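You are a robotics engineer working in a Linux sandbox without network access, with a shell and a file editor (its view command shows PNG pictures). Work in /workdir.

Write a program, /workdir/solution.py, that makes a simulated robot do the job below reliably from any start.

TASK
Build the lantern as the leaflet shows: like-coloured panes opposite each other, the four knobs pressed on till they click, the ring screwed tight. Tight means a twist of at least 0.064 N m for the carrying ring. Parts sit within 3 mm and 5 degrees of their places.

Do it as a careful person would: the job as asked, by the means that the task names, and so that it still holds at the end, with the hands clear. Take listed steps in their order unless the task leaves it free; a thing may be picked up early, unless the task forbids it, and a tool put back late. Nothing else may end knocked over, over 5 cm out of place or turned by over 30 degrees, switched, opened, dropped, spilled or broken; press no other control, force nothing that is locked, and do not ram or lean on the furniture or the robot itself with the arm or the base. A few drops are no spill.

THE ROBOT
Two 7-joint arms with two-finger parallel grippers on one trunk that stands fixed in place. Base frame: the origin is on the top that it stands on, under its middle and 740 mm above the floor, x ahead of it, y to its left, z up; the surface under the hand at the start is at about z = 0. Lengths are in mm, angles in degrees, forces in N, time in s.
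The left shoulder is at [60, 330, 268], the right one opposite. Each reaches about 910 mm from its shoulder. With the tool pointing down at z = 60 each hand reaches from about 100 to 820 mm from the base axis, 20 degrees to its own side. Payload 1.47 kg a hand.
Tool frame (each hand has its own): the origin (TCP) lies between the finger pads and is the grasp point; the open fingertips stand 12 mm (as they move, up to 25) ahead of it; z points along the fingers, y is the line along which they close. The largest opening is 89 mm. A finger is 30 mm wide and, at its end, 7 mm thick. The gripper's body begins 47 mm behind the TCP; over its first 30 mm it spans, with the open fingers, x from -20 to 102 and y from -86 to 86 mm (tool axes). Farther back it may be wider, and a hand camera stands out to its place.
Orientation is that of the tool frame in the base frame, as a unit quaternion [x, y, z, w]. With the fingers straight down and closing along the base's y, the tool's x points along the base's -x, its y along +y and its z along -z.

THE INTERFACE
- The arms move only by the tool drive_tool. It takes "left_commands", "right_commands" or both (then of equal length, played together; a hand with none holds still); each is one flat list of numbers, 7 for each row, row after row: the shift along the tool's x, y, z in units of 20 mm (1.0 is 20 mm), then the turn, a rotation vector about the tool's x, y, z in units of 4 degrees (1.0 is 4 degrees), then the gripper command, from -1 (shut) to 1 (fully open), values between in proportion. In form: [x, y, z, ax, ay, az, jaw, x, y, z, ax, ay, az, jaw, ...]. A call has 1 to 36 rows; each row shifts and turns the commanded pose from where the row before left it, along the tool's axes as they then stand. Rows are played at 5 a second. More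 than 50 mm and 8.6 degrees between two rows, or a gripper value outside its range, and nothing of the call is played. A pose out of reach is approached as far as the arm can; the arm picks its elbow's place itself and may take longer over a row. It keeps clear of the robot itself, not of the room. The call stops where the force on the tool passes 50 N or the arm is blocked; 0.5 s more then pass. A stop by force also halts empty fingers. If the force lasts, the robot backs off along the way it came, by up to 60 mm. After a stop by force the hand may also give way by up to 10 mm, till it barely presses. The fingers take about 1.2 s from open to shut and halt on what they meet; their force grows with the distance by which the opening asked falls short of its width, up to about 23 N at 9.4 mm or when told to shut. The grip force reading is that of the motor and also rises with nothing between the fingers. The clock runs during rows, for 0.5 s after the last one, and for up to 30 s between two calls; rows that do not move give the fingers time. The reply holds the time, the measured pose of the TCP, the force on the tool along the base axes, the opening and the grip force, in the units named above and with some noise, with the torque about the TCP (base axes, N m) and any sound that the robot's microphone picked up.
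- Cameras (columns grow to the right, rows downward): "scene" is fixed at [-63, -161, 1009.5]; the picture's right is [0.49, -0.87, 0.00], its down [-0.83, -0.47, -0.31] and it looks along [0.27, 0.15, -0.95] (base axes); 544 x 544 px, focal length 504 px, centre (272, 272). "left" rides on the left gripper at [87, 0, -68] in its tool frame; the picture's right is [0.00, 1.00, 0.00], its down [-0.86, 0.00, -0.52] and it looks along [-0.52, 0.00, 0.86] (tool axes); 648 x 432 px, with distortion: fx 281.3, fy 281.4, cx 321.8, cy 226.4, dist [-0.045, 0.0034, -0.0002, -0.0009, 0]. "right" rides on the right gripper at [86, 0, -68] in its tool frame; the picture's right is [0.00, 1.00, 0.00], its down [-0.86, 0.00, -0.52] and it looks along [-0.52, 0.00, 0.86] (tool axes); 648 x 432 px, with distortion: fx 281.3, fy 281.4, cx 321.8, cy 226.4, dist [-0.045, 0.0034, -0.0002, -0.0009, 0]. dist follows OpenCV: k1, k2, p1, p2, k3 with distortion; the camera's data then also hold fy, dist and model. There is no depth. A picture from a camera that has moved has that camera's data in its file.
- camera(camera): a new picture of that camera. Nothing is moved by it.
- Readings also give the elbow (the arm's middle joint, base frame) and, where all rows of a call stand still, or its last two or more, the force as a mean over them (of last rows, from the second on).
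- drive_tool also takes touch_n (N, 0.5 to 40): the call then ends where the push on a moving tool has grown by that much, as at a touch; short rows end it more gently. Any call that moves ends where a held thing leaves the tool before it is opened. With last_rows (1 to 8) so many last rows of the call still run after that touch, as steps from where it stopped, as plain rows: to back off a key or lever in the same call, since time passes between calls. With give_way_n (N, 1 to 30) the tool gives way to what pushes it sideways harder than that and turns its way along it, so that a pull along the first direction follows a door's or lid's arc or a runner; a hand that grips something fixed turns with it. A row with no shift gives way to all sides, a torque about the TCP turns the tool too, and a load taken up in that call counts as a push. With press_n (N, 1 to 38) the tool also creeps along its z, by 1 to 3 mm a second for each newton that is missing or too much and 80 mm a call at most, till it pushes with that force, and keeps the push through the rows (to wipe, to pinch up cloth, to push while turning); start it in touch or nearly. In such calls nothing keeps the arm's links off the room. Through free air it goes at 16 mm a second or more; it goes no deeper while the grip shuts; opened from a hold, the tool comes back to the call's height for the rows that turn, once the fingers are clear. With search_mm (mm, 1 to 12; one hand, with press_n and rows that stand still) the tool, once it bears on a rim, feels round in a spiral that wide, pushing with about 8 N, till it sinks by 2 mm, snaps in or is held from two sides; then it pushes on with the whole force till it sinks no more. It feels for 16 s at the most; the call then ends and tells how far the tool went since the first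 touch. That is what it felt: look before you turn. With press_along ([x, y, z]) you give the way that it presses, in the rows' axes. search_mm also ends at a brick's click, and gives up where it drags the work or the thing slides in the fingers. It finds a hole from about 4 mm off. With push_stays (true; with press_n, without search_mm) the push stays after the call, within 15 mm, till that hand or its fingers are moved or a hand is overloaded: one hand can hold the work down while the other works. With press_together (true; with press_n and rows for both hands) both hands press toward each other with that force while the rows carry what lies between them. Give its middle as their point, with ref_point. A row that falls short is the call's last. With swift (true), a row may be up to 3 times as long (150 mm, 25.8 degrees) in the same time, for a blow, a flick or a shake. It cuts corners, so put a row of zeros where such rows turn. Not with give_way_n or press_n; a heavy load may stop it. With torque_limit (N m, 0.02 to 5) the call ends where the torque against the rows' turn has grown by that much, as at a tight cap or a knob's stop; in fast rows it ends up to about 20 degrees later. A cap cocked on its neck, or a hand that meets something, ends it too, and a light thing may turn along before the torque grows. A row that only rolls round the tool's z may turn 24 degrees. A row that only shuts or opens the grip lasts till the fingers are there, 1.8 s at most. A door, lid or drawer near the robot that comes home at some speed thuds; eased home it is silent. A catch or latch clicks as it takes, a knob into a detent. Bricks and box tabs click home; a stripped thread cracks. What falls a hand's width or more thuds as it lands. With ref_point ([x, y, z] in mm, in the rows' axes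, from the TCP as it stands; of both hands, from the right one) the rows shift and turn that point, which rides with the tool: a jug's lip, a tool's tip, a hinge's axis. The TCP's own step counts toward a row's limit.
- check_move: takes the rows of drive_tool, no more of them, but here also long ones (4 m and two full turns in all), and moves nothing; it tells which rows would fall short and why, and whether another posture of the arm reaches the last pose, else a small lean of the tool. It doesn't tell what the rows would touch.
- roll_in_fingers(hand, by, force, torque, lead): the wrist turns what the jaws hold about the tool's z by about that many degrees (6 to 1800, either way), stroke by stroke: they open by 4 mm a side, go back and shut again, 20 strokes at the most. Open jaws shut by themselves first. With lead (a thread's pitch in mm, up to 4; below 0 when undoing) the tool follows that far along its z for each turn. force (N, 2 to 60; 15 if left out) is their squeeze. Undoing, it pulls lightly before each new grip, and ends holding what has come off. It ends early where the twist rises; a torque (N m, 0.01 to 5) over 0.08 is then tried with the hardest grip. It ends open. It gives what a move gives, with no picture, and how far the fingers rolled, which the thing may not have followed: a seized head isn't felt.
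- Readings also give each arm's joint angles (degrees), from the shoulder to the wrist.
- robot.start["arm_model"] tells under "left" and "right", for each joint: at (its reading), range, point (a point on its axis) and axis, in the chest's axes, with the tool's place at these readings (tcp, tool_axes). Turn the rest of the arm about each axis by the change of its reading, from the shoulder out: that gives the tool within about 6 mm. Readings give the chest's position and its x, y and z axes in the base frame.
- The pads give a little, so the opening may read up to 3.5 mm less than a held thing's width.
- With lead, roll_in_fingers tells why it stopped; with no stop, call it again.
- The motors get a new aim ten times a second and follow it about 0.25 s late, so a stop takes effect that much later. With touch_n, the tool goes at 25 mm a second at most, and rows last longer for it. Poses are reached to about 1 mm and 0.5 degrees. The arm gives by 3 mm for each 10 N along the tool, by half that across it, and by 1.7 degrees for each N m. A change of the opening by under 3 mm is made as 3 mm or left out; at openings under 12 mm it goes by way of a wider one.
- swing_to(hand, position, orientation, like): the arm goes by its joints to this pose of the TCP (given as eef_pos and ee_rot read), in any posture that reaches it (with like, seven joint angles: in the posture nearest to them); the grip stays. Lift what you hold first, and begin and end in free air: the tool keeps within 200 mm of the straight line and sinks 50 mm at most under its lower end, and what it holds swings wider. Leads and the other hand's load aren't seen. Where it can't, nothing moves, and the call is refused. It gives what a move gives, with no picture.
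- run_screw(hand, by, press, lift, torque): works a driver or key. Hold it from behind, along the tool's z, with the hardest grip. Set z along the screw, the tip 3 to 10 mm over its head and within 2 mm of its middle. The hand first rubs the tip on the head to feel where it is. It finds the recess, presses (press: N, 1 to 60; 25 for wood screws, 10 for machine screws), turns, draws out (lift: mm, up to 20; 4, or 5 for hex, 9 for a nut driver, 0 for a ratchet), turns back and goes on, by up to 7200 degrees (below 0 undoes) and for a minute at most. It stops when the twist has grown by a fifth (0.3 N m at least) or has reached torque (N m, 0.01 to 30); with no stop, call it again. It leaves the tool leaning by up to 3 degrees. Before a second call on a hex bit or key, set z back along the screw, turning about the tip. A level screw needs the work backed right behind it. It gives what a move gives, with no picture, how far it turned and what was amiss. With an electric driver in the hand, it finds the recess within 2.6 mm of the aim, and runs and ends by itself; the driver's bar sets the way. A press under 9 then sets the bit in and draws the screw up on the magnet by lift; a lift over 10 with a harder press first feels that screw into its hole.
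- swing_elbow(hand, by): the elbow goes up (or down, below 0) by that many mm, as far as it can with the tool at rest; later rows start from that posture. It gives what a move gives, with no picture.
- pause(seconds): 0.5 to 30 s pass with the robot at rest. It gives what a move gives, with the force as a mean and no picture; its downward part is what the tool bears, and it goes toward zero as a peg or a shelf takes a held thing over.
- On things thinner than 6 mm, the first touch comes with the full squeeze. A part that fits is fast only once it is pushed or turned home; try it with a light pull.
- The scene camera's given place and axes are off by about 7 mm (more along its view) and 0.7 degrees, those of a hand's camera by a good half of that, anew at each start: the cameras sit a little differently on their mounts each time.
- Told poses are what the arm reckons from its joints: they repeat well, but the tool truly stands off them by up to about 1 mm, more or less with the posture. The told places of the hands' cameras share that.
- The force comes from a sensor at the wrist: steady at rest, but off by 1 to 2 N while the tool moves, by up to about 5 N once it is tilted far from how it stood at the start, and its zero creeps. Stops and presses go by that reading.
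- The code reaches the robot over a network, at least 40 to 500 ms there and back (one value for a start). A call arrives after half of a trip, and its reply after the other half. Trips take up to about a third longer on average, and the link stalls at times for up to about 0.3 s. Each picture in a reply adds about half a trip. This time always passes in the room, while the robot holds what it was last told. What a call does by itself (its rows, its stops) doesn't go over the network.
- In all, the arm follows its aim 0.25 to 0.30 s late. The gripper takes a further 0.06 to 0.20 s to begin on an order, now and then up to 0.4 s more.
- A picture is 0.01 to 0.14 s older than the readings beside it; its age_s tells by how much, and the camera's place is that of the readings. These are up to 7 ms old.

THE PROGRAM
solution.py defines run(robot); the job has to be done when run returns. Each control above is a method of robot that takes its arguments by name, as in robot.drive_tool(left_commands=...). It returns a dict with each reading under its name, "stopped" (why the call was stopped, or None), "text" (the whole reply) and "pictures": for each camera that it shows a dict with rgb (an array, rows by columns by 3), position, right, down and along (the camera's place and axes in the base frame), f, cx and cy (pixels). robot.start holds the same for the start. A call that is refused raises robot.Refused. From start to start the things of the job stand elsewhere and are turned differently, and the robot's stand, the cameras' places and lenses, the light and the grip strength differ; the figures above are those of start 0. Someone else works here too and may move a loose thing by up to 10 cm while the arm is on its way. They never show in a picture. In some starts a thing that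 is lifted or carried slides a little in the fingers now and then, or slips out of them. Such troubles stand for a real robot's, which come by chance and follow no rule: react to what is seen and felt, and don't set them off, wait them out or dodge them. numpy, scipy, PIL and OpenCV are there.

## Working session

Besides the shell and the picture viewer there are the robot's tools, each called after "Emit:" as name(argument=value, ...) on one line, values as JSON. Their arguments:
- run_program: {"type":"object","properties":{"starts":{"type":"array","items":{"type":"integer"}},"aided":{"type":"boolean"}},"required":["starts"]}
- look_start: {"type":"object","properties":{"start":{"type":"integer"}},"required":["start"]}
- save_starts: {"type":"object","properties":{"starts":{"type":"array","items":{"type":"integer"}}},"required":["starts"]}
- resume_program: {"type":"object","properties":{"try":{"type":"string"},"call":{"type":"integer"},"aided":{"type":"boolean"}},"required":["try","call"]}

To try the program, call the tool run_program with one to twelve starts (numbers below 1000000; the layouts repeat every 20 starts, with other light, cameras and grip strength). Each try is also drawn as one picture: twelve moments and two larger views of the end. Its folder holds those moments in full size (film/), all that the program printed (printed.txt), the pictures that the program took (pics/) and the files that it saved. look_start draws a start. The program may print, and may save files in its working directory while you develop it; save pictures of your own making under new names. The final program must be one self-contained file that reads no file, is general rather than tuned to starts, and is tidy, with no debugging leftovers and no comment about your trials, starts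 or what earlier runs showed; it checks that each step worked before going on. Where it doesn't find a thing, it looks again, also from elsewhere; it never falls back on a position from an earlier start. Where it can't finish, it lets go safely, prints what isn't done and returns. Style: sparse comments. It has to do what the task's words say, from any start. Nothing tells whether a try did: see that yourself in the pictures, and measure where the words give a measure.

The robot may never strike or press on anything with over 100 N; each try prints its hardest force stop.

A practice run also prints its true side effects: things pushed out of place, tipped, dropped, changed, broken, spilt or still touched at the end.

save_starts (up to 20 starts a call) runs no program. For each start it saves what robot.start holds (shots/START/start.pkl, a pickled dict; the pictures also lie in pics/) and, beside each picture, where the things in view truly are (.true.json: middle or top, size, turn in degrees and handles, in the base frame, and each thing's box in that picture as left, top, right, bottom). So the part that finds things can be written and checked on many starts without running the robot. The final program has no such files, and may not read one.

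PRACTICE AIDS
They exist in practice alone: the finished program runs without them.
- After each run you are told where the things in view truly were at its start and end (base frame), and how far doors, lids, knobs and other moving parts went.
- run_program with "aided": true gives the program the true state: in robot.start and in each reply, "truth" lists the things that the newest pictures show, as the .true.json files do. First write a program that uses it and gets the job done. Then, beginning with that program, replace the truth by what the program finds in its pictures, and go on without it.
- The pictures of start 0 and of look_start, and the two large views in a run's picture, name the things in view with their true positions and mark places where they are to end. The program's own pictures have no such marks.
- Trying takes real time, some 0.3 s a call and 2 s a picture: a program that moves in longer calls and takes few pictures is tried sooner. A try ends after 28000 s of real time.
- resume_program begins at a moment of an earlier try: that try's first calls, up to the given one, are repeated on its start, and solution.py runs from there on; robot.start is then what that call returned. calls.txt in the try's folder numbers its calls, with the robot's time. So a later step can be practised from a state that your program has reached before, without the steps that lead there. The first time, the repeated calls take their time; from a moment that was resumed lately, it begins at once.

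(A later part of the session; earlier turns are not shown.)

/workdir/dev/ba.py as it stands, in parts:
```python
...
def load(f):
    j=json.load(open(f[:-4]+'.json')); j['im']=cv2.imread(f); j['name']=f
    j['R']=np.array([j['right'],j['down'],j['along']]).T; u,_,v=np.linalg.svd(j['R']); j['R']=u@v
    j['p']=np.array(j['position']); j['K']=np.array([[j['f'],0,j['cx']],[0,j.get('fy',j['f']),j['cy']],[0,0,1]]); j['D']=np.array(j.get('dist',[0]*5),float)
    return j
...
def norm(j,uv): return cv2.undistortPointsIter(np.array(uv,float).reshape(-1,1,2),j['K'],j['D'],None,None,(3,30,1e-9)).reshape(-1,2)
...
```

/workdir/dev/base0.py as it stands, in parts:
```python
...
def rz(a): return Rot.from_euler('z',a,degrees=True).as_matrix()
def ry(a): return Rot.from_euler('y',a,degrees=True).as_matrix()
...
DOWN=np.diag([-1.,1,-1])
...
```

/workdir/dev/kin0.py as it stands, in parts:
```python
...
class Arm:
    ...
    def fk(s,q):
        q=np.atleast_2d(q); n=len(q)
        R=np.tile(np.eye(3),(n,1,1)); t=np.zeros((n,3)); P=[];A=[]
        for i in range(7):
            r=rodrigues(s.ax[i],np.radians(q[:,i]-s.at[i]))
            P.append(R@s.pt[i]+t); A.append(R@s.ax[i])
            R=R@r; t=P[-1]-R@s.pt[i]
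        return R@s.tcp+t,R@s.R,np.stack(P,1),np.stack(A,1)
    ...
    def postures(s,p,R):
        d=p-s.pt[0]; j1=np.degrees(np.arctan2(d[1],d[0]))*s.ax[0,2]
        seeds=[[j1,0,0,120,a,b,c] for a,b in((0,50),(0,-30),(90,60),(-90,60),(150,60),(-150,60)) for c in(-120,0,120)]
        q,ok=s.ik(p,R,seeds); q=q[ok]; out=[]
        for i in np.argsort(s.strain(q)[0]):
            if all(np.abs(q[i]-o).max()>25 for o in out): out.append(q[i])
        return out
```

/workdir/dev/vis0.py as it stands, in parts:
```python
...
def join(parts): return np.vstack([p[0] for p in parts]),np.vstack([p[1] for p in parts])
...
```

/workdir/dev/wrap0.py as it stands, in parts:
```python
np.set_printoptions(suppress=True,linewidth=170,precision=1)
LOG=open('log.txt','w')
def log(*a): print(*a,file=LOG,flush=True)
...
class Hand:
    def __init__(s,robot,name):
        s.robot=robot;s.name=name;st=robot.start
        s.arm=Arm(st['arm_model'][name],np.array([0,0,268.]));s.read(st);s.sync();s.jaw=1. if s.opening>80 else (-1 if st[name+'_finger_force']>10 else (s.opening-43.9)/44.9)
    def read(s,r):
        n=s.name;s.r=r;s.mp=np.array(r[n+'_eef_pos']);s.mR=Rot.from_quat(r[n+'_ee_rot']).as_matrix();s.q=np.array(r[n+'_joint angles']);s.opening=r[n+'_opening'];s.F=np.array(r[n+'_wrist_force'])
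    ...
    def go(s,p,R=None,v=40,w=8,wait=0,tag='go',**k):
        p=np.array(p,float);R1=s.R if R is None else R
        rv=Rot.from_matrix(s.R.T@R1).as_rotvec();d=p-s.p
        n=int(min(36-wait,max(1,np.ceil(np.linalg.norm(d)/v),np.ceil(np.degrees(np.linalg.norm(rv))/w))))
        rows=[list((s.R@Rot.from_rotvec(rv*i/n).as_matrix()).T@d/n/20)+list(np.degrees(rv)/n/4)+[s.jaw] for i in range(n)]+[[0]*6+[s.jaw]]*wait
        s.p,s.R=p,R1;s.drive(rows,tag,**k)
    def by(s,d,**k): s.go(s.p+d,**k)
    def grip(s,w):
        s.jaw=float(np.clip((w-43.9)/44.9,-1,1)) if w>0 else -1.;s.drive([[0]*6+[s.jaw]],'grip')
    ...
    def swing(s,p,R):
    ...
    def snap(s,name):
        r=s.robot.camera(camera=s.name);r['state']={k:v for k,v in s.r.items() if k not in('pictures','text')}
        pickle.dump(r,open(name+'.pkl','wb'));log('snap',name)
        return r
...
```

```bash
cd /workdir; python - <<'E'
import pickle,json
r=pickle.load(open('runs/006_start12/roof_down.pkl','rb'))
for t in r['truth']:
    if any(k in t['name'] for k in('knob','ring','roof','board','leaf')): print(t)
E
python - <<'E'
import json,glob
for s in range(20):
    T={}
    for c in('scene','left','right'):
        for t in json.load(open(f'/workdir/shots/{s}/pics/000_{c}.true.json')) if isinstance(json.load(open(f'/workdir/shots/{s}/pics/000_{c}.true.json')),list) else json.load(open(f'/workdir/shots/{s}/pics/000_{c}.true.json')).get('things',[]):
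            T[(t['name'],tuple(t['centre']))]=t
    out=[]
    for (n,c),t in T.items():
        k=[k for k in('knob','ring','burner','plinth','board','leaflet') if k in n]
        if k: out.append('%s(%d,%d,%d|%d,%d)'%(k[0][:3],*c,t['yaw'],t.get('tilt',0)))
    print(s,' '.join(sorted(out)))
E
```

```text
{'name': 'domed lantern roof', 'centre': [301.0, 70.0, 178.0], 'size': [112.0, 112.0, 65.0], 'yaw': -90.0, 'tilt': 0, 'foot_top_z': [145.0, 210.0]}
{'name': 'acorn knob', 'centre': [192.0, -257.0, 13.0], 'size': [16.0, 16.0, 26.0], 'yaw': 169.0, 'tilt': 0, 'foot_top_z': [0.0, 26.0]}
{'name': 'acorn knob', 'centre': [442.0, -258.0, 20.0], 'size': [16.0, 16.0, 26.0], 'yaw': -160.0, 'tilt': 87, 'foot_top_z': [10.0, 30.0]}
{'name': 'acorn knob', 'centre': [225.0, -61.0, 20.0], 'size': [16.0, 16.0, 26.0], 'yaw': -153.0, 'tilt': 87, 'foot_top_z': [10.0, 30.0]}
{'name': 'acorn knob', 'centre': [380.0, -259.0, 20.0], 'size': [16.0, 16.0, 26.0], 'yaw': -118.0, 'tilt': 87, 'foot_top_z': [10.0, 30.0]}
{'name': 'carrying ring', 'centre': [457.0, -133.0, 14.0], 'size': [36.0, 19.0, 48.0], 'yaw': 39.0, 'tilt': 116, 'foot_top_z': [-11.0, 39.0]}
0 bur(431,267,19|-70,75) kno(143,-276,8|-167,87) kno(238,-132,20|-138,87) kno(345,-284,8|120,87) kno(411,-235,10|-8,137) pli(205,35,34|-179,0) rin(327,167,18|-89,99)
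1 bur(398,159,28|-170,0) kno(249,-13,20|153,87) kno(285,-111,20|146,87) kno(298,-226,8|-47,87) kno(303,14,20|-160,87) pli(226,157,34|46,0) rin(339,303,18|-147,99)
2 bur(350,30,28|-147,0) kno(169,-44,20|179,87) kno(223,-235,20|-145,87) kno(251,-87,20|-116,87) kno(267,-327,8|-103,87) pli(189,138,34|-116,0) rin(408,128,13|-121,79)
3 bur(341,179,28|150,0) kno(188,116,8|122,87) kno(195,147,8|88,87) kno(305,-236,20|-100,87) kno(406,-250,20|-94,87) pli(194,-71,31|-177,8) rin(434,115,18|74,100)
4 bur(349,24,28|111,0) kno(200,3,8|-158,87) kno(207,-156,8|-100,87) kno(274,-247,20|145,87) kno(458,-239,20|180,87) pli(232,163,34|37,0) rin(452,268,15|37,110)
5 bur(421,190,19|-82,76) kno(184,-99,20|117,87) kno(218,96,20|-102,87) kno(249,-141,20|119,87) kno(267,-355,20|-136,87) pli(238,-8,34|-89,0) rin(282,118,18|133,99)
6 bur(435,11,28|-167,0) kno(227,-166,20|-31,87) kno(283,-19,20|35,87) kno(303,-174,20|-23,87) kno(307,-106,20|-59,87) pli(266,114,34|28,0) rin(466,294,6|12,99)
7 bur(488,229,19|50,76) kno(193,-186,8|111,87) kno(268,-127,20|-157,87) kno(408,-265,20|-141,87) kno(476,-226,8|-12,92) pli(241,86,34|37,0) rin(400,188,18|17,99)
8 bur(421,44,19|-67,76) kno(184,-237,20|35,87) kno(204,-293,20|76,87) kno(255,-210,20|-76,87) kno(362,-402,20|139,87) pli(221,-78,34|-55,0) rin(404,-76,13|108,120)
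9 bur(391,-67,28|-38,0) kno(154,-241,9|-171,131) kno(189,-70,20|173,87) kno(219,137,20|124,87) kno(257,-111,20|168,87) pli(238,41,34|-88,0) rin(364,68,18|56,99)
10 bur(355,123,28|-112,0) kno(192,-123,8|61,87) kno(231,-98,20|179,87) kno(271,-130,20|115,87) kno(279,-98,20|-39,87) pli(196,47,32|-13,8) rin(343,217,18|-62,99)
11 bur(323,154,28|146,0) kno(196,-233,8|158,87) kno(215,-159,20|162,87) kno(309,-274,11|-59,67) kno(439,-284,8|64,87) pli(253,33,34|12,0) rin(404,-26,18|-109,99)
12 boa(331,96,16|-90,0) bur(417,97,28|-3,0) kno(225,-61,20|-153,87) kno(380,-259,20|-118,87) kno(442,-258,20|-160,87) pli(296,64,34|-170,0) rin(457,-133,14|40,114)
13 bur(442,147,28|90,0) kno(272,-59,20|157,87) kno(295,-190,20|77,87) kno(315,-140,20|168,87) kno(447,-241,20|-138,87) pli(241,97,34|98,0) rin(448,11,18|173,99)
14 bur(384,81,28|-122,0) kno(143,-240,8|-166,87) kno(212,-337,20|146,87) kno(270,-117,20|160,87) kno(395,-285,20|98,87) pli(168,66,34|113,0) rin(360,-10,18|30,99)
15 bur(434,-80,18|111,77) kno(168,-154,20|-147,87) kno(173,-352,20|-60,87) kno(202,-264,20|88,87) kno(223,101,20|-145,87) pli(241,-4,34|-90,0) rin(410,-148,13|139,118)
16 boa(297,90,16|-88,0) bur(282,244,28|118,0) kno(226,-298,8|-39,92) lea(558,43,133|-93,0) pli(153,186,31|102,7) rin(338,59,18|146,99)
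17 bur(338,117,28|153,0) kno(176,-153,20|-103,87) kno(191,-68,20|-120,87) kno(276,-339,20|175,87) kno(392,-337,20|-167,87) pli(182,49,34|57,0) rin(406,194,15|-104,76)
18 bur(479,-171,19|-81,76) kno(183,-107,8|-137,87) kno(183,-74,8|162,92) kno(230,-144,20|-33,87) kno(272,-15,20|-24,87) pli(306,141,34|-97,0) rin(455,221,14|41,115)
19 bur(478,171,18|42,76) kno(166,24,8|9,87) kno(212,-244,20|137,87) kno(308,65,20|-104,87) kno(438,-254,20|-96,87) pli(218,174,34|7,0) rin(462,-99,13|55,120)
```

```bash
cd /workdir; cat > dev/e5.py <<'E'
def cam(p,yaw,pitch=0):
    R=rz(yaw)@ry(31.18-pitch)@DOWN
    return np.array(p,float)-R@np.array([86.5,0,-68.]),R
def run(robot):
    Lh,Rh=Hand(robot,'left'),Hand(robot,'right');U=np.array([0,0,1.])
    if robot.start['time']>10: return
    Rh.swing(*cam([330,-330,350],-180));Rh.snap('s0')
    Lh.swing(*cam([330,380,350],180));Lh.snap('s1')
    Lh.swing(*cam([330,140,350],180));Lh.snap('s2')
    Lh.swing(*cam([330,380,350],180))
    Rh.swing(*cam([330,-100,350],-180));r=Rh.snap('s3')
    T={}
    for n in range(4):
        for t in pickle.load(open('s%d.pkl'%n,'rb'))['truth']: T[t['name'],tuple(np.round(np.array(t['centre'])/3))]=t
    P=[]
    for t in T.values():
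        if any(k in t['name'] for k in('knob','carrying','burner')) and all(np.linalg.norm(np.subtract(t['centre'],p['centre']))>6 for p in P): P.append(t)
    P.sort(key=lambda t:t['centre'][1]);Rh.grip(34);Lh.grip(34);side=0
    for i,t in enumerate(P):
        c=np.array(t['centre']);h=Rh if c[1]<60 else Lh
        if h is Lh and not side: side=1;Rh.swing(*cam([330,-330,350],-180))
        for j,y in enumerate((90,180)):
            yaw=y*(1 if h is Lh else -1)
            try:
                h.swing([c[0],c[1],185],rz(yaw)@DOWN) if False else h.swing(*cam([min(c[0],440),c[1],300],yaw))
                h.snap('c%d_%d'%(i,j))
            except RuntimeError as e: log('fail',e)
E
cat dev/base0.py dev/kin0.py dev/wrap0.py dev/e5.py > solution.py; python - <<'E'
import pickle,sys
src=open('/workdir/solution.py').read().replace("open('log.txt','w')","sys.stdout");exec(src)
st=pickle.load(open('/workdir/shots/0/start.pkl','rb'))
for h,ys,yaw in(('left',(380,140),180),('right',(-330,-100),-180)):
    a=Arm(st['arm_model'][h],np.array([0,0,268.]))
    for y in ys:
        p,R=cam([330,y,350],yaw);Q=a.postures(p,R);print(h,p,Q[0],a.fk(Q[0])[2][0,5])
E
```

```text
left [291.2 380.  247. ] [ -61.7  -47.3   11.4  154.9 -140.4  -57.6  109.9] [185.6 451.5 471.6]
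left [291.2 140.  247. ] [ 58.5 -53.7  -2.4 162.6 -33.3  57.4  71.8] [143.1 212.2 445.8]
right [ 291.2 -330.   247. ] [ -44.7  -53.    13.5  155.2 -145.4  -54.5  131.1] [ 206.2 -387.3  484. ]
right [ 291.2 -100.   247. ] [ 59.1 -44.    1.  157.6 -32.6  54.3  76.5] [ 148.2 -174.   448.9]
```

```bash
cd /workdir; cat > dev/e5.py <<'E'
def cam(p,yaw,pitch=0):
    R=rz(yaw)@ry(31.18-pitch)@DOWN
    return np.array(p,float)-R@np.array([86.5,0,-68.]),R
def run(robot):
    Lh,Rh=Hand(robot,'left'),Hand(robot,'right');U=np.array([0,0,1.])
    if robot.start['time']>10:
        Lh.swing([330,400,330],rz(90)@DOWN);Rh.grip(34)
        for i,c in enumerate([(225,-61),(192,-257),(380,-259),(442,-258),(457,-133)]):
            Rh.swing([c[0],c[1],190],rz(-90 if i else -180)@DOWN)
            Rh.go([c[0],c[1],90]);Rh.snap('k%d'%i);Rh.by(U*100)
        return
    Rh.swing(*cam([330,-330,350],-90));Rh.snap('s0')
    Lh.swing(*cam([330,140,350],90));Lh.snap('s2')
    Lh.swing(*cam([330,380,350],90));Lh.snap('s1')
    Rh.swing(*cam([330,-100,350],-90));r=Rh.snap('s3')
    T={}
    for n in range(4):
        for t in pickle.load(open('s%d.pkl'%n,'rb'))['truth']: T[t['name'],tuple(np.round(np.array(t['centre'])/3))]=t
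    P=[]
    for t in T.values():
        if any(k in t['name'] for k in('knob','carrying','burner')) and all(np.linalg.norm(np.subtract(t['centre'],p['centre']))>6 for p in P): P.append(t)
    P.sort(key=lambda t:t['centre'][1]);Rh.grip(34);Lh.grip(34);side=0
    for i,t in enumerate(P):
        c=np.array(t['centre']);h=Rh if c[1]<60 else Lh
        if h is Lh and not side: side=1;Rh.swing(*cam([330,-330,350],-90))
        s=1 if h is Lh else -1
        try:
            h.swing(*cam([np.clip(c[0],240,440),c[1],300],90*s));h.snap('c%d_0'%i)
        except RuntimeError as e: log('fail',e)
E
cat dev/base0.py dev/kin0.py dev/wrap0.py dev/e5.py > solution.py; sed -i 's/rz(-90 if i else -180)/rz(-90 if i else -150)/' solution.py
```

```text
(no output)
```

Emit:
run_program(starts=[20,21,22,23,24,25,26,27,28,29], aided=true)

```text
start 20: the program ran to its end; ended at 39 s after 23 calls; force stops 0; side effects: none; picture: runs/007_start20/film.png
truly, at the start (base frame, mm): lantern plinth middle [205.0, 35.0, 34.0], turned -179.0 degrees; copper oil burner middle [431.0, 267.0, 19.0], turned -70.0 degrees; grooved post middle [351.0, 416.0, 78.0], turned -90.0 degrees; red jali pane middle [321.0, -67.0, 63.0], turned 0.0 degrees; grooved post middle [351.0, 366.0, 78.0], turned -90.0 degrees; green jali pane middle [321.0, -167.0, 63.0], turned 0.0 degrees; grooved post middle [351.0, 316.0, 78.0], turned -90.0 degrees; red jali pane middle [321.0, -117.0, 63.0], turned 0.0 degrees; grooved post middle [351.0, 266.0, 78.0], turned -90.0 degrees; green jali pane middle [321.0, -217.0, 63.0], turned 0.0 degrees; domed lantern roof middle [231.0, 346.0, 53.0], turned -90.0 degrees; acorn knob middle [411.0, -235.0, 10.0], turned -8.0 degrees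; acorn knob middle [143.0, -276.0, 8.0], turned -167.0 degrees; acorn knob middle [238.0, -132.0, 20.0], turned -138.0 degrees; acorn knob middle [345.0, -284.0, 8.0], turned 120.0 degrees; carrying ring middle [327.0, 167.0, 18.0], turned -89.0 degrees
truly, at the end (base frame, mm): lantern plinth middle [205.0, 35.0, 34.0], turned -179.0 degrees; copper oil burner middle [431.0, 267.0, 19.0], turned -70.0 degrees; grooved post middle [351.0, 416.0, 78.0], turned -90.0 degrees; red jali pane middle [321.0, -67.0, 63.0], turned 0.0 degrees; grooved post middle [351.0, 366.0, 78.0], turned -90.0 degrees; green jali pane middle [321.0, -167.0, 63.0], turned 0.0 degrees; grooved post middle [351.0, 316.0, 78.0], turned -90.0 degrees; red jali pane middle [321.0, -117.0, 63.0], turned 0.0 degrees; grooved post middle [351.0, 266.0, 78.0], turned -90.0 degrees; green jali pane middle [321.0, -217.0, 63.0], turned 0.0 degrees; domed lantern roof middle [231.0, 346.0, 53.0], turned -90.0 degrees; acorn knob middle [411.0, -235.0, 10.0], turned -8.0 degrees; acorn knob middle [143.0, -276.0, 8.0], turned -167.0 degrees; acorn knob middle [238.0, -132.0, 20.0], turned -138.0 degrees; acorn knob middle [345.0, -284.0, 8.0], turned 120.0 degrees; carrying ring middle [327.0, 167.0, 18.0], turned -89.0 degrees

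start 21: the program ran to its end; ended at 26 s after 23 calls; force stops 0; side effects: none; picture: runs/007_start21/film.png
truly, at the start (base frame, mm): lantern plinth middle [226.0, 157.0, 34.0], turned 46.0 degrees; copper oil burner middle [398.0, 159.0, 28.0], turned -170.0 degrees; grooved post middle [393.0, 470.0, 78.0], turned -89.0 degrees; red jali pane middle [372.0, -14.0, 63.0], turned 1.0 degrees; grooved post middle [394.0, 420.0, 78.0], turned -89.0 degrees; green jali pane middle [374.0, -114.0, 63.0], turned 1.0 degrees; grooved post middle [395.0, 370.0, 78.0], turned -89.0 degrees; red jali pane middle [373.0, -64.0, 63.0], turned 1.0 degrees; grooved post middle [396.0, 320.0, 78.0], turned -89.0 degrees; green jali pane middle [375.0, -164.0, 63.0], turned 1.0 degrees; domed lantern roof middle [274.0, 398.0, 53.0], turned -89.0 degrees; acorn knob middle [285.0, -111.0, 20.0], turned 146.0 degrees; acorn knob middle [249.0, -13.0, 20.0], turned 153.0 degrees; acorn knob middle [303.0, 14.0, 20.0], turned -160.0 degrees; acorn knob middle [298.0, -226.0, 8.0], turned -47.0 degrees; carrying ring middle [339.0, 303.0, 18.0], turned -147.0 degrees
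truly, at the end (base frame, mm): lantern plinth middle [226.0, 157.0, 34.0], turned 46.0 degrees; copper oil burner middle [398.0, 159.0, 28.0], turned -170.0 degrees; grooved post middle [393.0, 470.0, 78.0], turned -89.0 degrees; red jali pane middle [372.0, -14.0, 63.0], turned 1.0 degrees; grooved post middle [394.0, 420.0, 78.0], turned -89.0 degrees; green jali pane middle [374.0, -114.0, 63.0], turned 1.0 degrees; grooved post middle [395.0, 370.0, 78.0], turned -89.0 degrees; red jali pane middle [373.0, -64.0, 63.0], turned 1.0 degrees; grooved post middle [396.0, 320.0, 78.0], turned -89.0 degrees; green jali pane middle [375.0, -164.0, 63.0], turned 1.0 degrees; domed lantern roof middle [274.0, 398.0, 53.0], turned -89.0 degrees; acorn knob middle [285.0, -111.0, 20.0], turned 146.0 degrees; acorn knob middle [249.0, -13.0, 20.0], turned 153.0 degrees; acorn knob middle [303.0, 14.0, 20.0], turned -160.0 degrees; acorn knob middle [298.0, -226.0, 8.0], turned -47.0 degrees; carrying ring middle [339.0, 303.0, 18.0], turned -147.0 degrees

start 22: the program ran to its end; ended at 28 s after 23 calls; force stops 0; side effects: none; picture: runs/007_start22/film.png
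truly, at the start (base frame, mm): lantern plinth middle [189.0, 138.0, 34.0], turned -116.0 degrees; copper oil burner middle [350.0, 30.0, 28.0], turned -147.0 degrees; grooved post middle [347.0, 369.0, 78.0], turned -89.0 degrees; red jali pane middle [323.0, -114.0, 63.0], turned 1.0 degrees; grooved post middle [347.0, 319.0, 78.0], turned -89.0 degrees; green jali pane middle [324.0, -214.0, 63.0], turned 1.0 degrees; grooved post middle [348.0, 269.0, 78.0], turned -89.0 degrees; red jali pane middle [323.0, -164.0, 63.0], turned 1.0 degrees; grooved post middle [348.0, 219.0, 78.0], turned -89.0 degrees; green jali pane middle [324.0, -264.0, 63.0], turned 1.0 degrees; domed lantern roof middle [227.0, 298.0, 53.0], turned -89.0 degrees; acorn knob middle [223.0, -235.0, 20.0], turned -145.0 degrees; acorn knob middle [251.0, -87.0, 20.0], turned -116.0 degrees; acorn knob middle [169.0, -44.0, 20.0], turned 179.0 degrees; acorn knob middle [267.0, -327.0, 8.0], turned -103.0 degrees; carrying ring middle [408.0, 128.0, 13.0], turned -121.0 degrees
truly, at the end (base frame, mm): lantern plinth middle [189.0, 138.0, 34.0], turned -116.0 degrees; copper oil burner middle [350.0, 30.0, 28.0], turned -147.0 degrees; grooved post middle [347.0, 369.0, 78.0], turned -89.0 degrees; red jali pane middle [323.0, -114.0, 63.0], turned 1.0 degrees; grooved post middle [347.0, 319.0, 78.0], turned -89.0 degrees; green jali pane middle [324.0, -214.0, 63.0], turned 1.0 degrees; grooved post middle [348.0, 269.0, 78.0], turned -89.0 degrees; red jali pane middle [323.0, -164.0, 63.0], turned 1.0 degrees; grooved post middle [348.0, 219.0, 78.0], turned -89.0 degrees; green jali pane middle [324.0, -264.0, 63.0], turned 1.0 degrees; domed lantern roof middle [227.0, 298.0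, 53.0], turned -89.0 degrees; acorn knob middle [223.0, -235.0, 20.0], turned -145.0 degrees; acorn knob middle [251.0, -87.0, 20.0], turned -116.0 degrees; acorn knob middle [169.0, -44.0, 20.0], turned 179.0 degrees; acorn knob middle [267.0, -327.0, 8.0], turned -103.0 degrees; carrying ring middle [408.0, 128.0, 13.0], turned -121.0 degrees

start 23: the program ran to its end; ended at 36 s after 23 calls; force stops 0; side effects: none; picture: runs/007_start23/film.png
truly, at the start (base frame, mm): lantern plinth middle [194.0, -71.0, 31.0], turned -177.0 degrees; copper oil burner middle [341.0, 179.0, 28.0], turned 150.0 degrees; grooved post middle [401.0, 416.0, 78.0], turned -90.0 degrees; red jali pane middle [371.0, -72.0, 62.0], turned 0.0 degrees; grooved post middle [401.0, 366.0, 78.0], turned -90.0 degrees; green jali pane middle [372.0, -172.0, 62.0], turned 0.0 degrees; grooved post middle [401.0, 316.0, 78.0], turned -90.0 degrees; red jali pane middle [371.0, -122.0, 62.0], turned 0.0 degrees; grooved post middle [401.0, 266.0, 78.0], turned -90.0 degrees; green jali pane middle [372.0, -222.0, 62.0], turned 0.0 degrees; domed lantern roof middle [281.0, 346.0, 53.0], turned -90.0 degrees; acorn knob middle [305.0, -236.0, 20.0], turned -100.0 degrees; acorn knob middle [195.0, 147.0, 8.0], turned 88.0 degrees; acorn knob middle [406.0, -250.0, 20.0], turned -94.0 degrees; acorn knob middle [188.0, 116.0, 8.0], turned 122.0 degrees; carrying ring middle [434.0, 115.0, 18.0], turned 74.0 degrees
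truly, at the end (base frame, mm): lantern plinth middle [194.0, -71.0, 31.0], turned -177.0 degrees; copper oil burner middle [341.0, 179.0, 28.0], turned 150.0 degrees; red jali pane middle [371.0, -72.0, 62.0], turned 0.0 degrees; grooved post middle [401.0, 366.0, 78.0], turned -90.0 degrees; green jali pane middle [372.0, -172.0, 62.0], turned 0.0 degrees; red jali pane middle [371.0, -122.0, 62.0], turned 0.0 degrees; grooved post middle [401.0, 266.0, 78.0], turned -90.0 degrees; green jali pane middle [372.0, -222.0, 62.0], turned 0.0 degrees; domed lantern roof middle [281.0, 346.0, 53.0], turned -90.0 degrees; acorn knob middle [305.0, -236.0, 20.0], turned -100.0 degrees; acorn knob middle [195.0, 147.0, 8.0], turned 88.0 degrees; acorn knob middle [406.0, -250.0, 20.0], turned -94.0 degrees; acorn knob middle [188.0, 116.0, 8.0], turned 122.0 degrees; carrying ring middle [434.0, 115.0, 18.0], turned 74.0 degrees; lantern set board middle [332.0, 96.0, 16.0], turned -90.0 degrees; jali lantern leaflet middle [603.0, 182.0, 133.0], turned -85.0 degrees

start 24: the program ran to its end; ended at 32 s after 23 calls; force stops 0; side effects: none; picture: runs/007_start24/film.png
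truly, at the start (base frame, mm): lantern plinth middle [232.0, 163.0, 34.0], turned 37.0 degrees; copper oil burner middle [349.0, 24.0, 28.0], turned 111.0 degrees; grooved post middle [395.0, 415.0, 78.0], turned -88.0 degrees; red jali pane middle [380.0, -69.0, 63.0], turned 2.0 degrees; grooved post middle [397.0, 365.0, 78.0], turned -88.0 degrees; green jali pane middle [383.0, -169.0, 63.0], turned 2.0 degrees; grooved post middle [398.0, 315.0, 78.0], turned -88.0 degrees; red jali pane middle [382.0, -119.0, 63.0], turned 2.0 degrees; grooved post middle [400.0, 265.0, 78.0], turned -88.0 degrees; green jali pane middle [385.0, -219.0, 63.0], turned 2.0 degrees; domed lantern roof middle [278.0, 341.0, 53.0], turned -88.0 degrees; acorn knob middle [207.0, -156.0, 8.0], turned -100.0 degrees; acorn knob middle [200.0, 3.0, 8.0], turned -158.0 degrees; acorn knob middle [458.0, -239.0, 20.0], turned 180.0 degrees; acorn knob middle [274.0, -247.0, 20.0], turned 145.0 degrees; carrying ring middle [452.0, 267.0, 15.0], turned 37.0 degrees
truly, at the end (base frame, mm): lantern plinth middle [232.0, 163.0, 34.0], turned 37.0 degrees; copper oil burner middle [349.0, 24.0, 28.0], turned 111.0 degrees; grooved post middle [395.0, 415.0, 78.0], turned -88.0 degrees; red jali pane middle [380.0, -69.0, 63.0], turned 2.0 degrees; grooved post middle [397.0, 365.0, 78.0], turned -88.0 degrees; green jali pane middle [383.0, -169.0, 63.0], turned 2.0 degrees; grooved post middle [398.0, 315.0, 78.0], turned -88.0 degrees; red jali pane middle [382.0, -119.0, 63.0], turned 2.0 degrees; grooved post middle [400.0, 265.0, 78.0], turned -88.0 degrees; green jali pane middle [385.0, -219.0, 63.0], turned 2.0 degrees; domed lantern roof middle [278.0, 341.0, 53.0], turned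 -88.0 degrees; acorn knob middle [207.0, -156.0, 8.0], turned -100.0 degrees; acorn knob middle [200.0, 3.0, 8.0], turned -158.0 degrees; acorn knob middle [458.0, -239.0, 20.0], turned 180.0 degrees; acorn knob middle [274.0, -247.0, 20.0], turned 145.0 degrees; carrying ring middle [452.0, 267.0, 15.0], turned 37.0 degrees

start 25: the program ran to its end; ended at 45 s after 23 calls; force stops 0; side effects: none; picture: runs/007_start25/film.png
truly, at the start (base frame, mm): lantern plinth middle [238.0, -8.0, 34.0], turned -89.0 degrees; copper oil burner middle [421.0, 190.0, 19.0], turned -82.0 degrees; grooved post middle [340.0, 315.0, 78.0], turned -89.0 degrees; red jali pane middle [323.0, -169.0, 63.0], turned 1.0 degrees; grooved post middle [341.0, 265.0, 78.0], turned -89.0 degrees; green jali pane middle [325.0, -269.0, 63.0], turned 1.0 degrees; grooved post middle [343.0, 215.0, 78.0], turned -89.0 degrees; red jali pane middle [324.0, -219.0, 63.0], turned 1.0 degrees; grooved post middle [344.0, 165.0, 78.0], turned -89.0 degrees; green jali pane middle [327.0, -319.0, 63.0], turned 1.0 degrees; domed lantern roof middle [222.0, 242.0, 53.0], turned -89.0 degrees; acorn knob middle [184.0, -99.0, 20.0], turned 117.0 degrees; acorn knob middle [218.0, 96.0, 20.0], turned -102.0 degrees; acorn knob middle [249.0, -141.0, 20.0], turned 119.0 degrees; acorn knob middle [267.0, -355.0, 20.0], turned -136.0 degrees; carrying ring middle [282.0, 118.0, 18.0], turned 133.0 degrees
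truly, at the end (base frame, mm): lantern plinth middle [238.0, -8.0, 34.0], turned -89.0 degrees; copper oil burner middle [421.0, 190.0, 19.0], turned -82.0 degrees; grooved post middle [340.0, 315.0, 78.0], turned -89.0 degrees; red jali pane middle [323.0, -169.0, 63.0], turned 1.0 degrees; grooved post middle [341.0, 265.0, 78.0], turned -89.0 degrees; green jali pane middle [325.0, -269.0, 63.0], turned 1.0 degrees; grooved post middle [343.0, 215.0, 78.0], turned -89.0 degrees; red jali pane middle [324.0, -219.0, 63.0], turned 1.0 degrees; grooved post middle [344.0, 165.0, 78.0], turned -89.0 degrees; green jali pane middle [327.0, -319.0, 63.0], turned 1.0 degrees; domed lantern roof middle [222.0, 242.0, 53.0], turned -89.0 degrees; acorn knob middle [184.0, -99.0, 20.0], turned 117.0 degrees; acorn knob middle [218.0, 96.0, 20.0], turned -102.0 degrees; acorn knob middle [249.0, -141.0, 20.0], turned 119.0 degrees; acorn knob middle [267.0, -355.0, 20.0], turned -136.0 degrees; carrying ring middle [282.0, 118.0, 18.0], turned 133.0 degrees

start 26: the program ran to its end; ended at 38 s after 23 calls; force stops 0; side effects: none; picture: runs/007_start26/film.png
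truly, at the start (base frame, mm): lantern plinth middle [266.0, 114.0, 34.0], turned 28.0 degrees; copper oil burner middle [435.0, 11.0, 28.0], turned -167.0 degrees; grooved post middle [401.0, 416.0, 78.0], turned -90.0 degrees; red jali pane middle [371.0, -71.0, 63.0], turned 0.0 degrees; grooved post middle [401.0, 366.0, 78.0], turned -90.0 degrees; green jali pane middle [371.0, -171.0, 63.0], turned 0.0 degrees; grooved post middle [401.0, 316.0, 78.0], turned -90.0 degrees; red jali pane middle [371.0, -121.0, 63.0], turned 0.0 degrees; grooved post middle [401.0, 266.0, 78.0], turned -90.0 degrees; green jali pane middle [371.0, -221.0, 63.0], turned 0.0 degrees; domed lantern roof middle [281.0, 346.0, 53.0], turned -90.0 degrees; acorn knob middle [227.0, -166.0, 20.0], turned -31.0 degrees; acorn knob middle [307.0, -106.0, 20.0], turned -59.0 degrees; acorn knob middle [303.0, -174.0, 20.0], turned -23.0 degrees; acorn knob middle [283.0, -19.0, 20.0], turned 35.0 degrees; carrying ring middle [466.0, 294.0, 6.0], turned 12.0 degrees
truly, at the end (base frame, mm): lantern plinth middle [266.0, 114.0, 34.0], turned 28.0 degrees; copper oil burner middle [435.0, 11.0, 28.0], turned -167.0 degrees; grooved post middle [401.0, 416.0, 78.0], turned -90.0 degrees; red jali pane middle [371.0, -71.0, 63.0], turned 0.0 degrees; grooved post middle [401.0, 366.0, 78.0], turned -90.0 degrees; green jali pane middle [371.0, -171.0, 63.0], turned 0.0 degrees; grooved post middle [401.0, 316.0, 78.0], turned -90.0 degrees; red jali pane middle [371.0, -121.0, 63.0], turned 0.0 degrees; grooved post middle [401.0, 266.0, 78.0], turned -90.0 degrees; green jali pane middle [371.0, -221.0, 63.0], turned 0.0 degrees; domed lantern roof middle [281.0, 346.0, 53.0],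 turned -90.0 degrees; acorn knob middle [227.0, -166.0, 20.0], turned -31.0 degrees; acorn knob middle [307.0, -106.0, 20.0], turned -59.0 degrees; acorn knob middle [303.0, -174.0, 20.0], turned -23.0 degrees; acorn knob middle [283.0, -19.0, 20.0], turned 35.0 degrees; carrying ring middle [466.0, 294.0, 6.0], turned 12.0 degrees

start 27: the program ran to its end; ended at 34 s after 23 calls; force stops 0; side effects: none; picture: runs/007_start27/film.png
truly, at the start (base frame, mm): lantern plinth middle [241.0, 86.0, 34.0], turned 36.0 degrees; copper oil burner middle [488.0, 229.0, 19.0], turned 50.0 degrees; grooved post middle [415.0, 405.0, 78.0], turned -91.0 degrees; red jali pane middle [373.0, -77.0, 63.0], turned -1.0 degrees; grooved post middle [414.0, 355.0, 78.0], turned -91.0 degrees; green jali pane middle [371.0, -177.0, 63.0], turned -1.0 degrees; grooved post middle [413.0, 305.0, 78.0], turned -91.0 degrees; red jali pane middle [372.0, -127.0, 63.0], turned -1.0 degrees; grooved post middle [411.0, 255.0, 78.0], turned -91.0 degrees; green jali pane middle [370.0, -227.0, 63.0], turned -1.0 degrees; domed lantern roof middle [293.0, 338.0, 53.0], turned -91.0 degrees; acorn knob middle [268.0, -127.0, 20.0], turned -157.0 degrees; acorn knob middle [408.0, -265.0, 20.0], turned -141.0 degrees; acorn knob middle [193.0, -186.0, 8.0], turned 111.0 degrees; acorn knob middle [476.0, -226.0, 8.0], turned -12.0 degrees; carrying ring middle [400.0, 188.0, 18.0], turned 17.0 degrees
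truly, at the end (base frame, mm): lantern plinth middle [241.0, 86.0, 34.0], turned 36.0 degrees; copper oil burner middle [488.0, 229.0, 19.0], turned 50.0 degrees; grooved post middle [415.0, 405.0, 78.0], turned -91.0 degrees; red jali pane middle [373.0, -77.0, 63.0], turned -1.0 degrees; grooved post middle [414.0, 355.0, 78.0], turned -91.0 degrees; green jali pane middle [371.0, -177.0, 63.0], turned -1.0 degrees; grooved post middle [413.0, 305.0, 78.0], turned -91.0 degrees; red jali pane middle [372.0, -127.0, 63.0], turned -1.0 degrees; grooved post middle [411.0, 255.0, 78.0], turned -91.0 degrees; green jali pane middle [370.0, -227.0, 63.0], turned -1.0 degrees; domed lantern roof middle [293.0, 338.0, 53.0], turned -91.0 degrees; acorn knob middle [268.0, -127.0, 20.0], turned -157.0 degrees; acorn knob middle [408.0, -265.0, 20.0], turned -141.0 degrees; acorn knob middle [193.0, -186.0, 8.0], turned 111.0 degrees; acorn knob middle [476.0, -226.0, 8.0], turned -12.0 degrees; carrying ring middle [400.0, 188.0, 18.0], turned 17.0 degrees

start 28: the program ran to its end; ended at 25 s after 22 calls; force stops 0; side effects: none; picture: runs/007_start28/film.png
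truly, at the start (base frame, mm): lantern plinth middle [221.0, -78.0, 34.0], turned -55.0 degrees; copper oil burner middle [421.0, 44.0, 19.0], turned -67.0 degrees; grooved post middle [342.0, 268.0, 78.0], turned -89.0 degrees; red jali pane middle [322.0, -216.0, 63.0], turned 1.0 degrees; grooved post middle [343.0, 218.0, 78.0], turned -89.0 degrees; green jali pane middle [324.0, -316.0, 63.0], turned 1.0 degrees; grooved post middle [344.0, 168.0, 78.0], turned -89.0 degrees; red jali pane middle [323.0, -266.0, 63.0], turned 1.0 degrees; grooved post middle [345.0, 118.0, 78.0], turned -89.0 degrees; green jali pane middle [325.0, -366.0, 63.0], turned 1.0 degrees; domed lantern roof middle [224.0, 195.0, 53.0], turned -89.0 degrees; acorn knob middle [184.0, -237.0, 20.0], turned 35.0 degrees; acorn knob middle [204.0, -293.0, 20.0], turned 76.0 degrees; acorn knob middle [255.0, -210.0, 20.0], turned -76.0 degrees; acorn knob middle [362.0, -402.0, 20.0], turned 139.0 degrees; carrying ring middle [404.0, -76.0, 13.0], turned 108.0 degrees
truly, at the end (base frame, mm): lantern plinth middle [221.0, -78.0, 34.0], turned -55.0 degrees; copper oil burner middle [421.0, 44.0, 19.0], turned -67.0 degrees; grooved post middle [342.0, 268.0, 78.0], turned -89.0 degrees; red jali pane middle [322.0, -216.0, 63.0], turned 1.0 degrees; grooved post middle [343.0, 218.0, 78.0], turned -89.0 degrees; green jali pane middle [324.0, -316.0, 63.0], turned 1.0 degrees; grooved post middle [344.0, 168.0, 78.0], turned -89.0 degrees; red jali pane middle [323.0, -266.0, 63.0], turned 1.0 degrees; grooved post middle [345.0, 118.0, 78.0], turned -89.0 degrees; green jali pane middle [325.0, -366.0, 63.0], turned 1.0 degrees; domed lantern roof middle [224.0, 195.0, 53.0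], turned -89.0 degrees; acorn knob middle [184.0, -237.0, 20.0], turned 35.0 degrees; acorn knob middle [204.0, -293.0, 20.0], turned 76.0 degrees; acorn knob middle [255.0, -210.0, 20.0], turned -76.0 degrees; carrying ring middle [404.0, -76.0, 13.0], turned 108.0 degrees; jali lantern leaflet middle [560.0, -45.0, 133.0], turned -94.0 degrees

start 29: the program ran to its end; ended at 30 s after 23 calls; force stops 0; side effects: none; picture: runs/007_start29/film.png
truly, at the start (base frame, mm): lantern plinth middle [238.0, 41.0, 34.0], turned -88.0 degrees; copper oil burner middle [391.0, -67.0, 28.0], turned -38.0 degrees; grooved post middle [338.0, 364.0, 78.0], turned -88.0 degrees; red jali pane middle [323.0, -120.0, 63.0], turned 2.0 degrees; grooved post middle [340.0, 314.0, 78.0], turned -88.0 degrees; green jali pane middle [326.0, -220.0, 63.0], turned 2.0 degrees; grooved post middle [341.0, 264.0, 78.0], turned -88.0 degrees; red jali pane middle [325.0, -170.0, 63.0], turned 2.0 degrees; grooved post middle [343.0, 214.0, 78.0], turned -88.0 degrees; green jali pane middle [328.0, -270.0, 63.0], turned 2.0 degrees; domed lantern roof middle [220.0, 290.0, 53.0], turned -88.0 degrees; acorn knob middle [219.0, 137.0, 20.0], turned 124.0 degrees; acorn knob middle [189.0, -70.0, 20.0], turned 173.0 degrees; acorn knob middle [257.0, -111.0, 20.0], turned 168.0 degrees; acorn knob middle [154.0, -241.0, 9.0], turned -171.0 degrees; carrying ring middle [364.0, 68.0, 18.0], turned 56.0 degrees
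truly, at the end (base frame, mm): lantern plinth middle [238.0, 41.0, 34.0], turned -88.0 degrees; copper oil burner middle [391.0, -67.0, 28.0], turned -38.0 degrees; red jali pane middle [323.0, -120.0, 63.0], turned 2.0 degrees; green jali pane middle [326.0, -220.0, 63.0], turned 2.0 degrees; grooved post middle [341.0, 264.0, 78.0], turned -88.0 degrees; red jali pane middle [325.0, -170.0, 63.0], turned 2.0 degrees; grooved post middle [343.0, 214.0, 78.0], turned -88.0 degrees; green jali pane middle [328.0, -270.0, 63.0], turned 2.0 degrees; domed lantern roof middle [220.0, 290.0, 53.0], turned -88.0 degrees; acorn knob middle [219.0, 137.0, 20.0], turned 124.0 degrees; acorn knob middle [189.0, -70.0, 20.0], turned 173.0 degrees; acorn knob middle [257.0, -111.0, 20.0], turned 168.0 degrees; acorn knob middle [154.0, -241.0, 9.0], turned -171.0 degrees; carrying ring middle [364.0, 68.0, 18.0], turned 56.0 degrees; lantern set board middle [278.0, 42.0, 16.0], turned -88.0 degrees; jali lantern leaflet middle [554.0, 48.0, 133.0], turned -93.0 degrees
```

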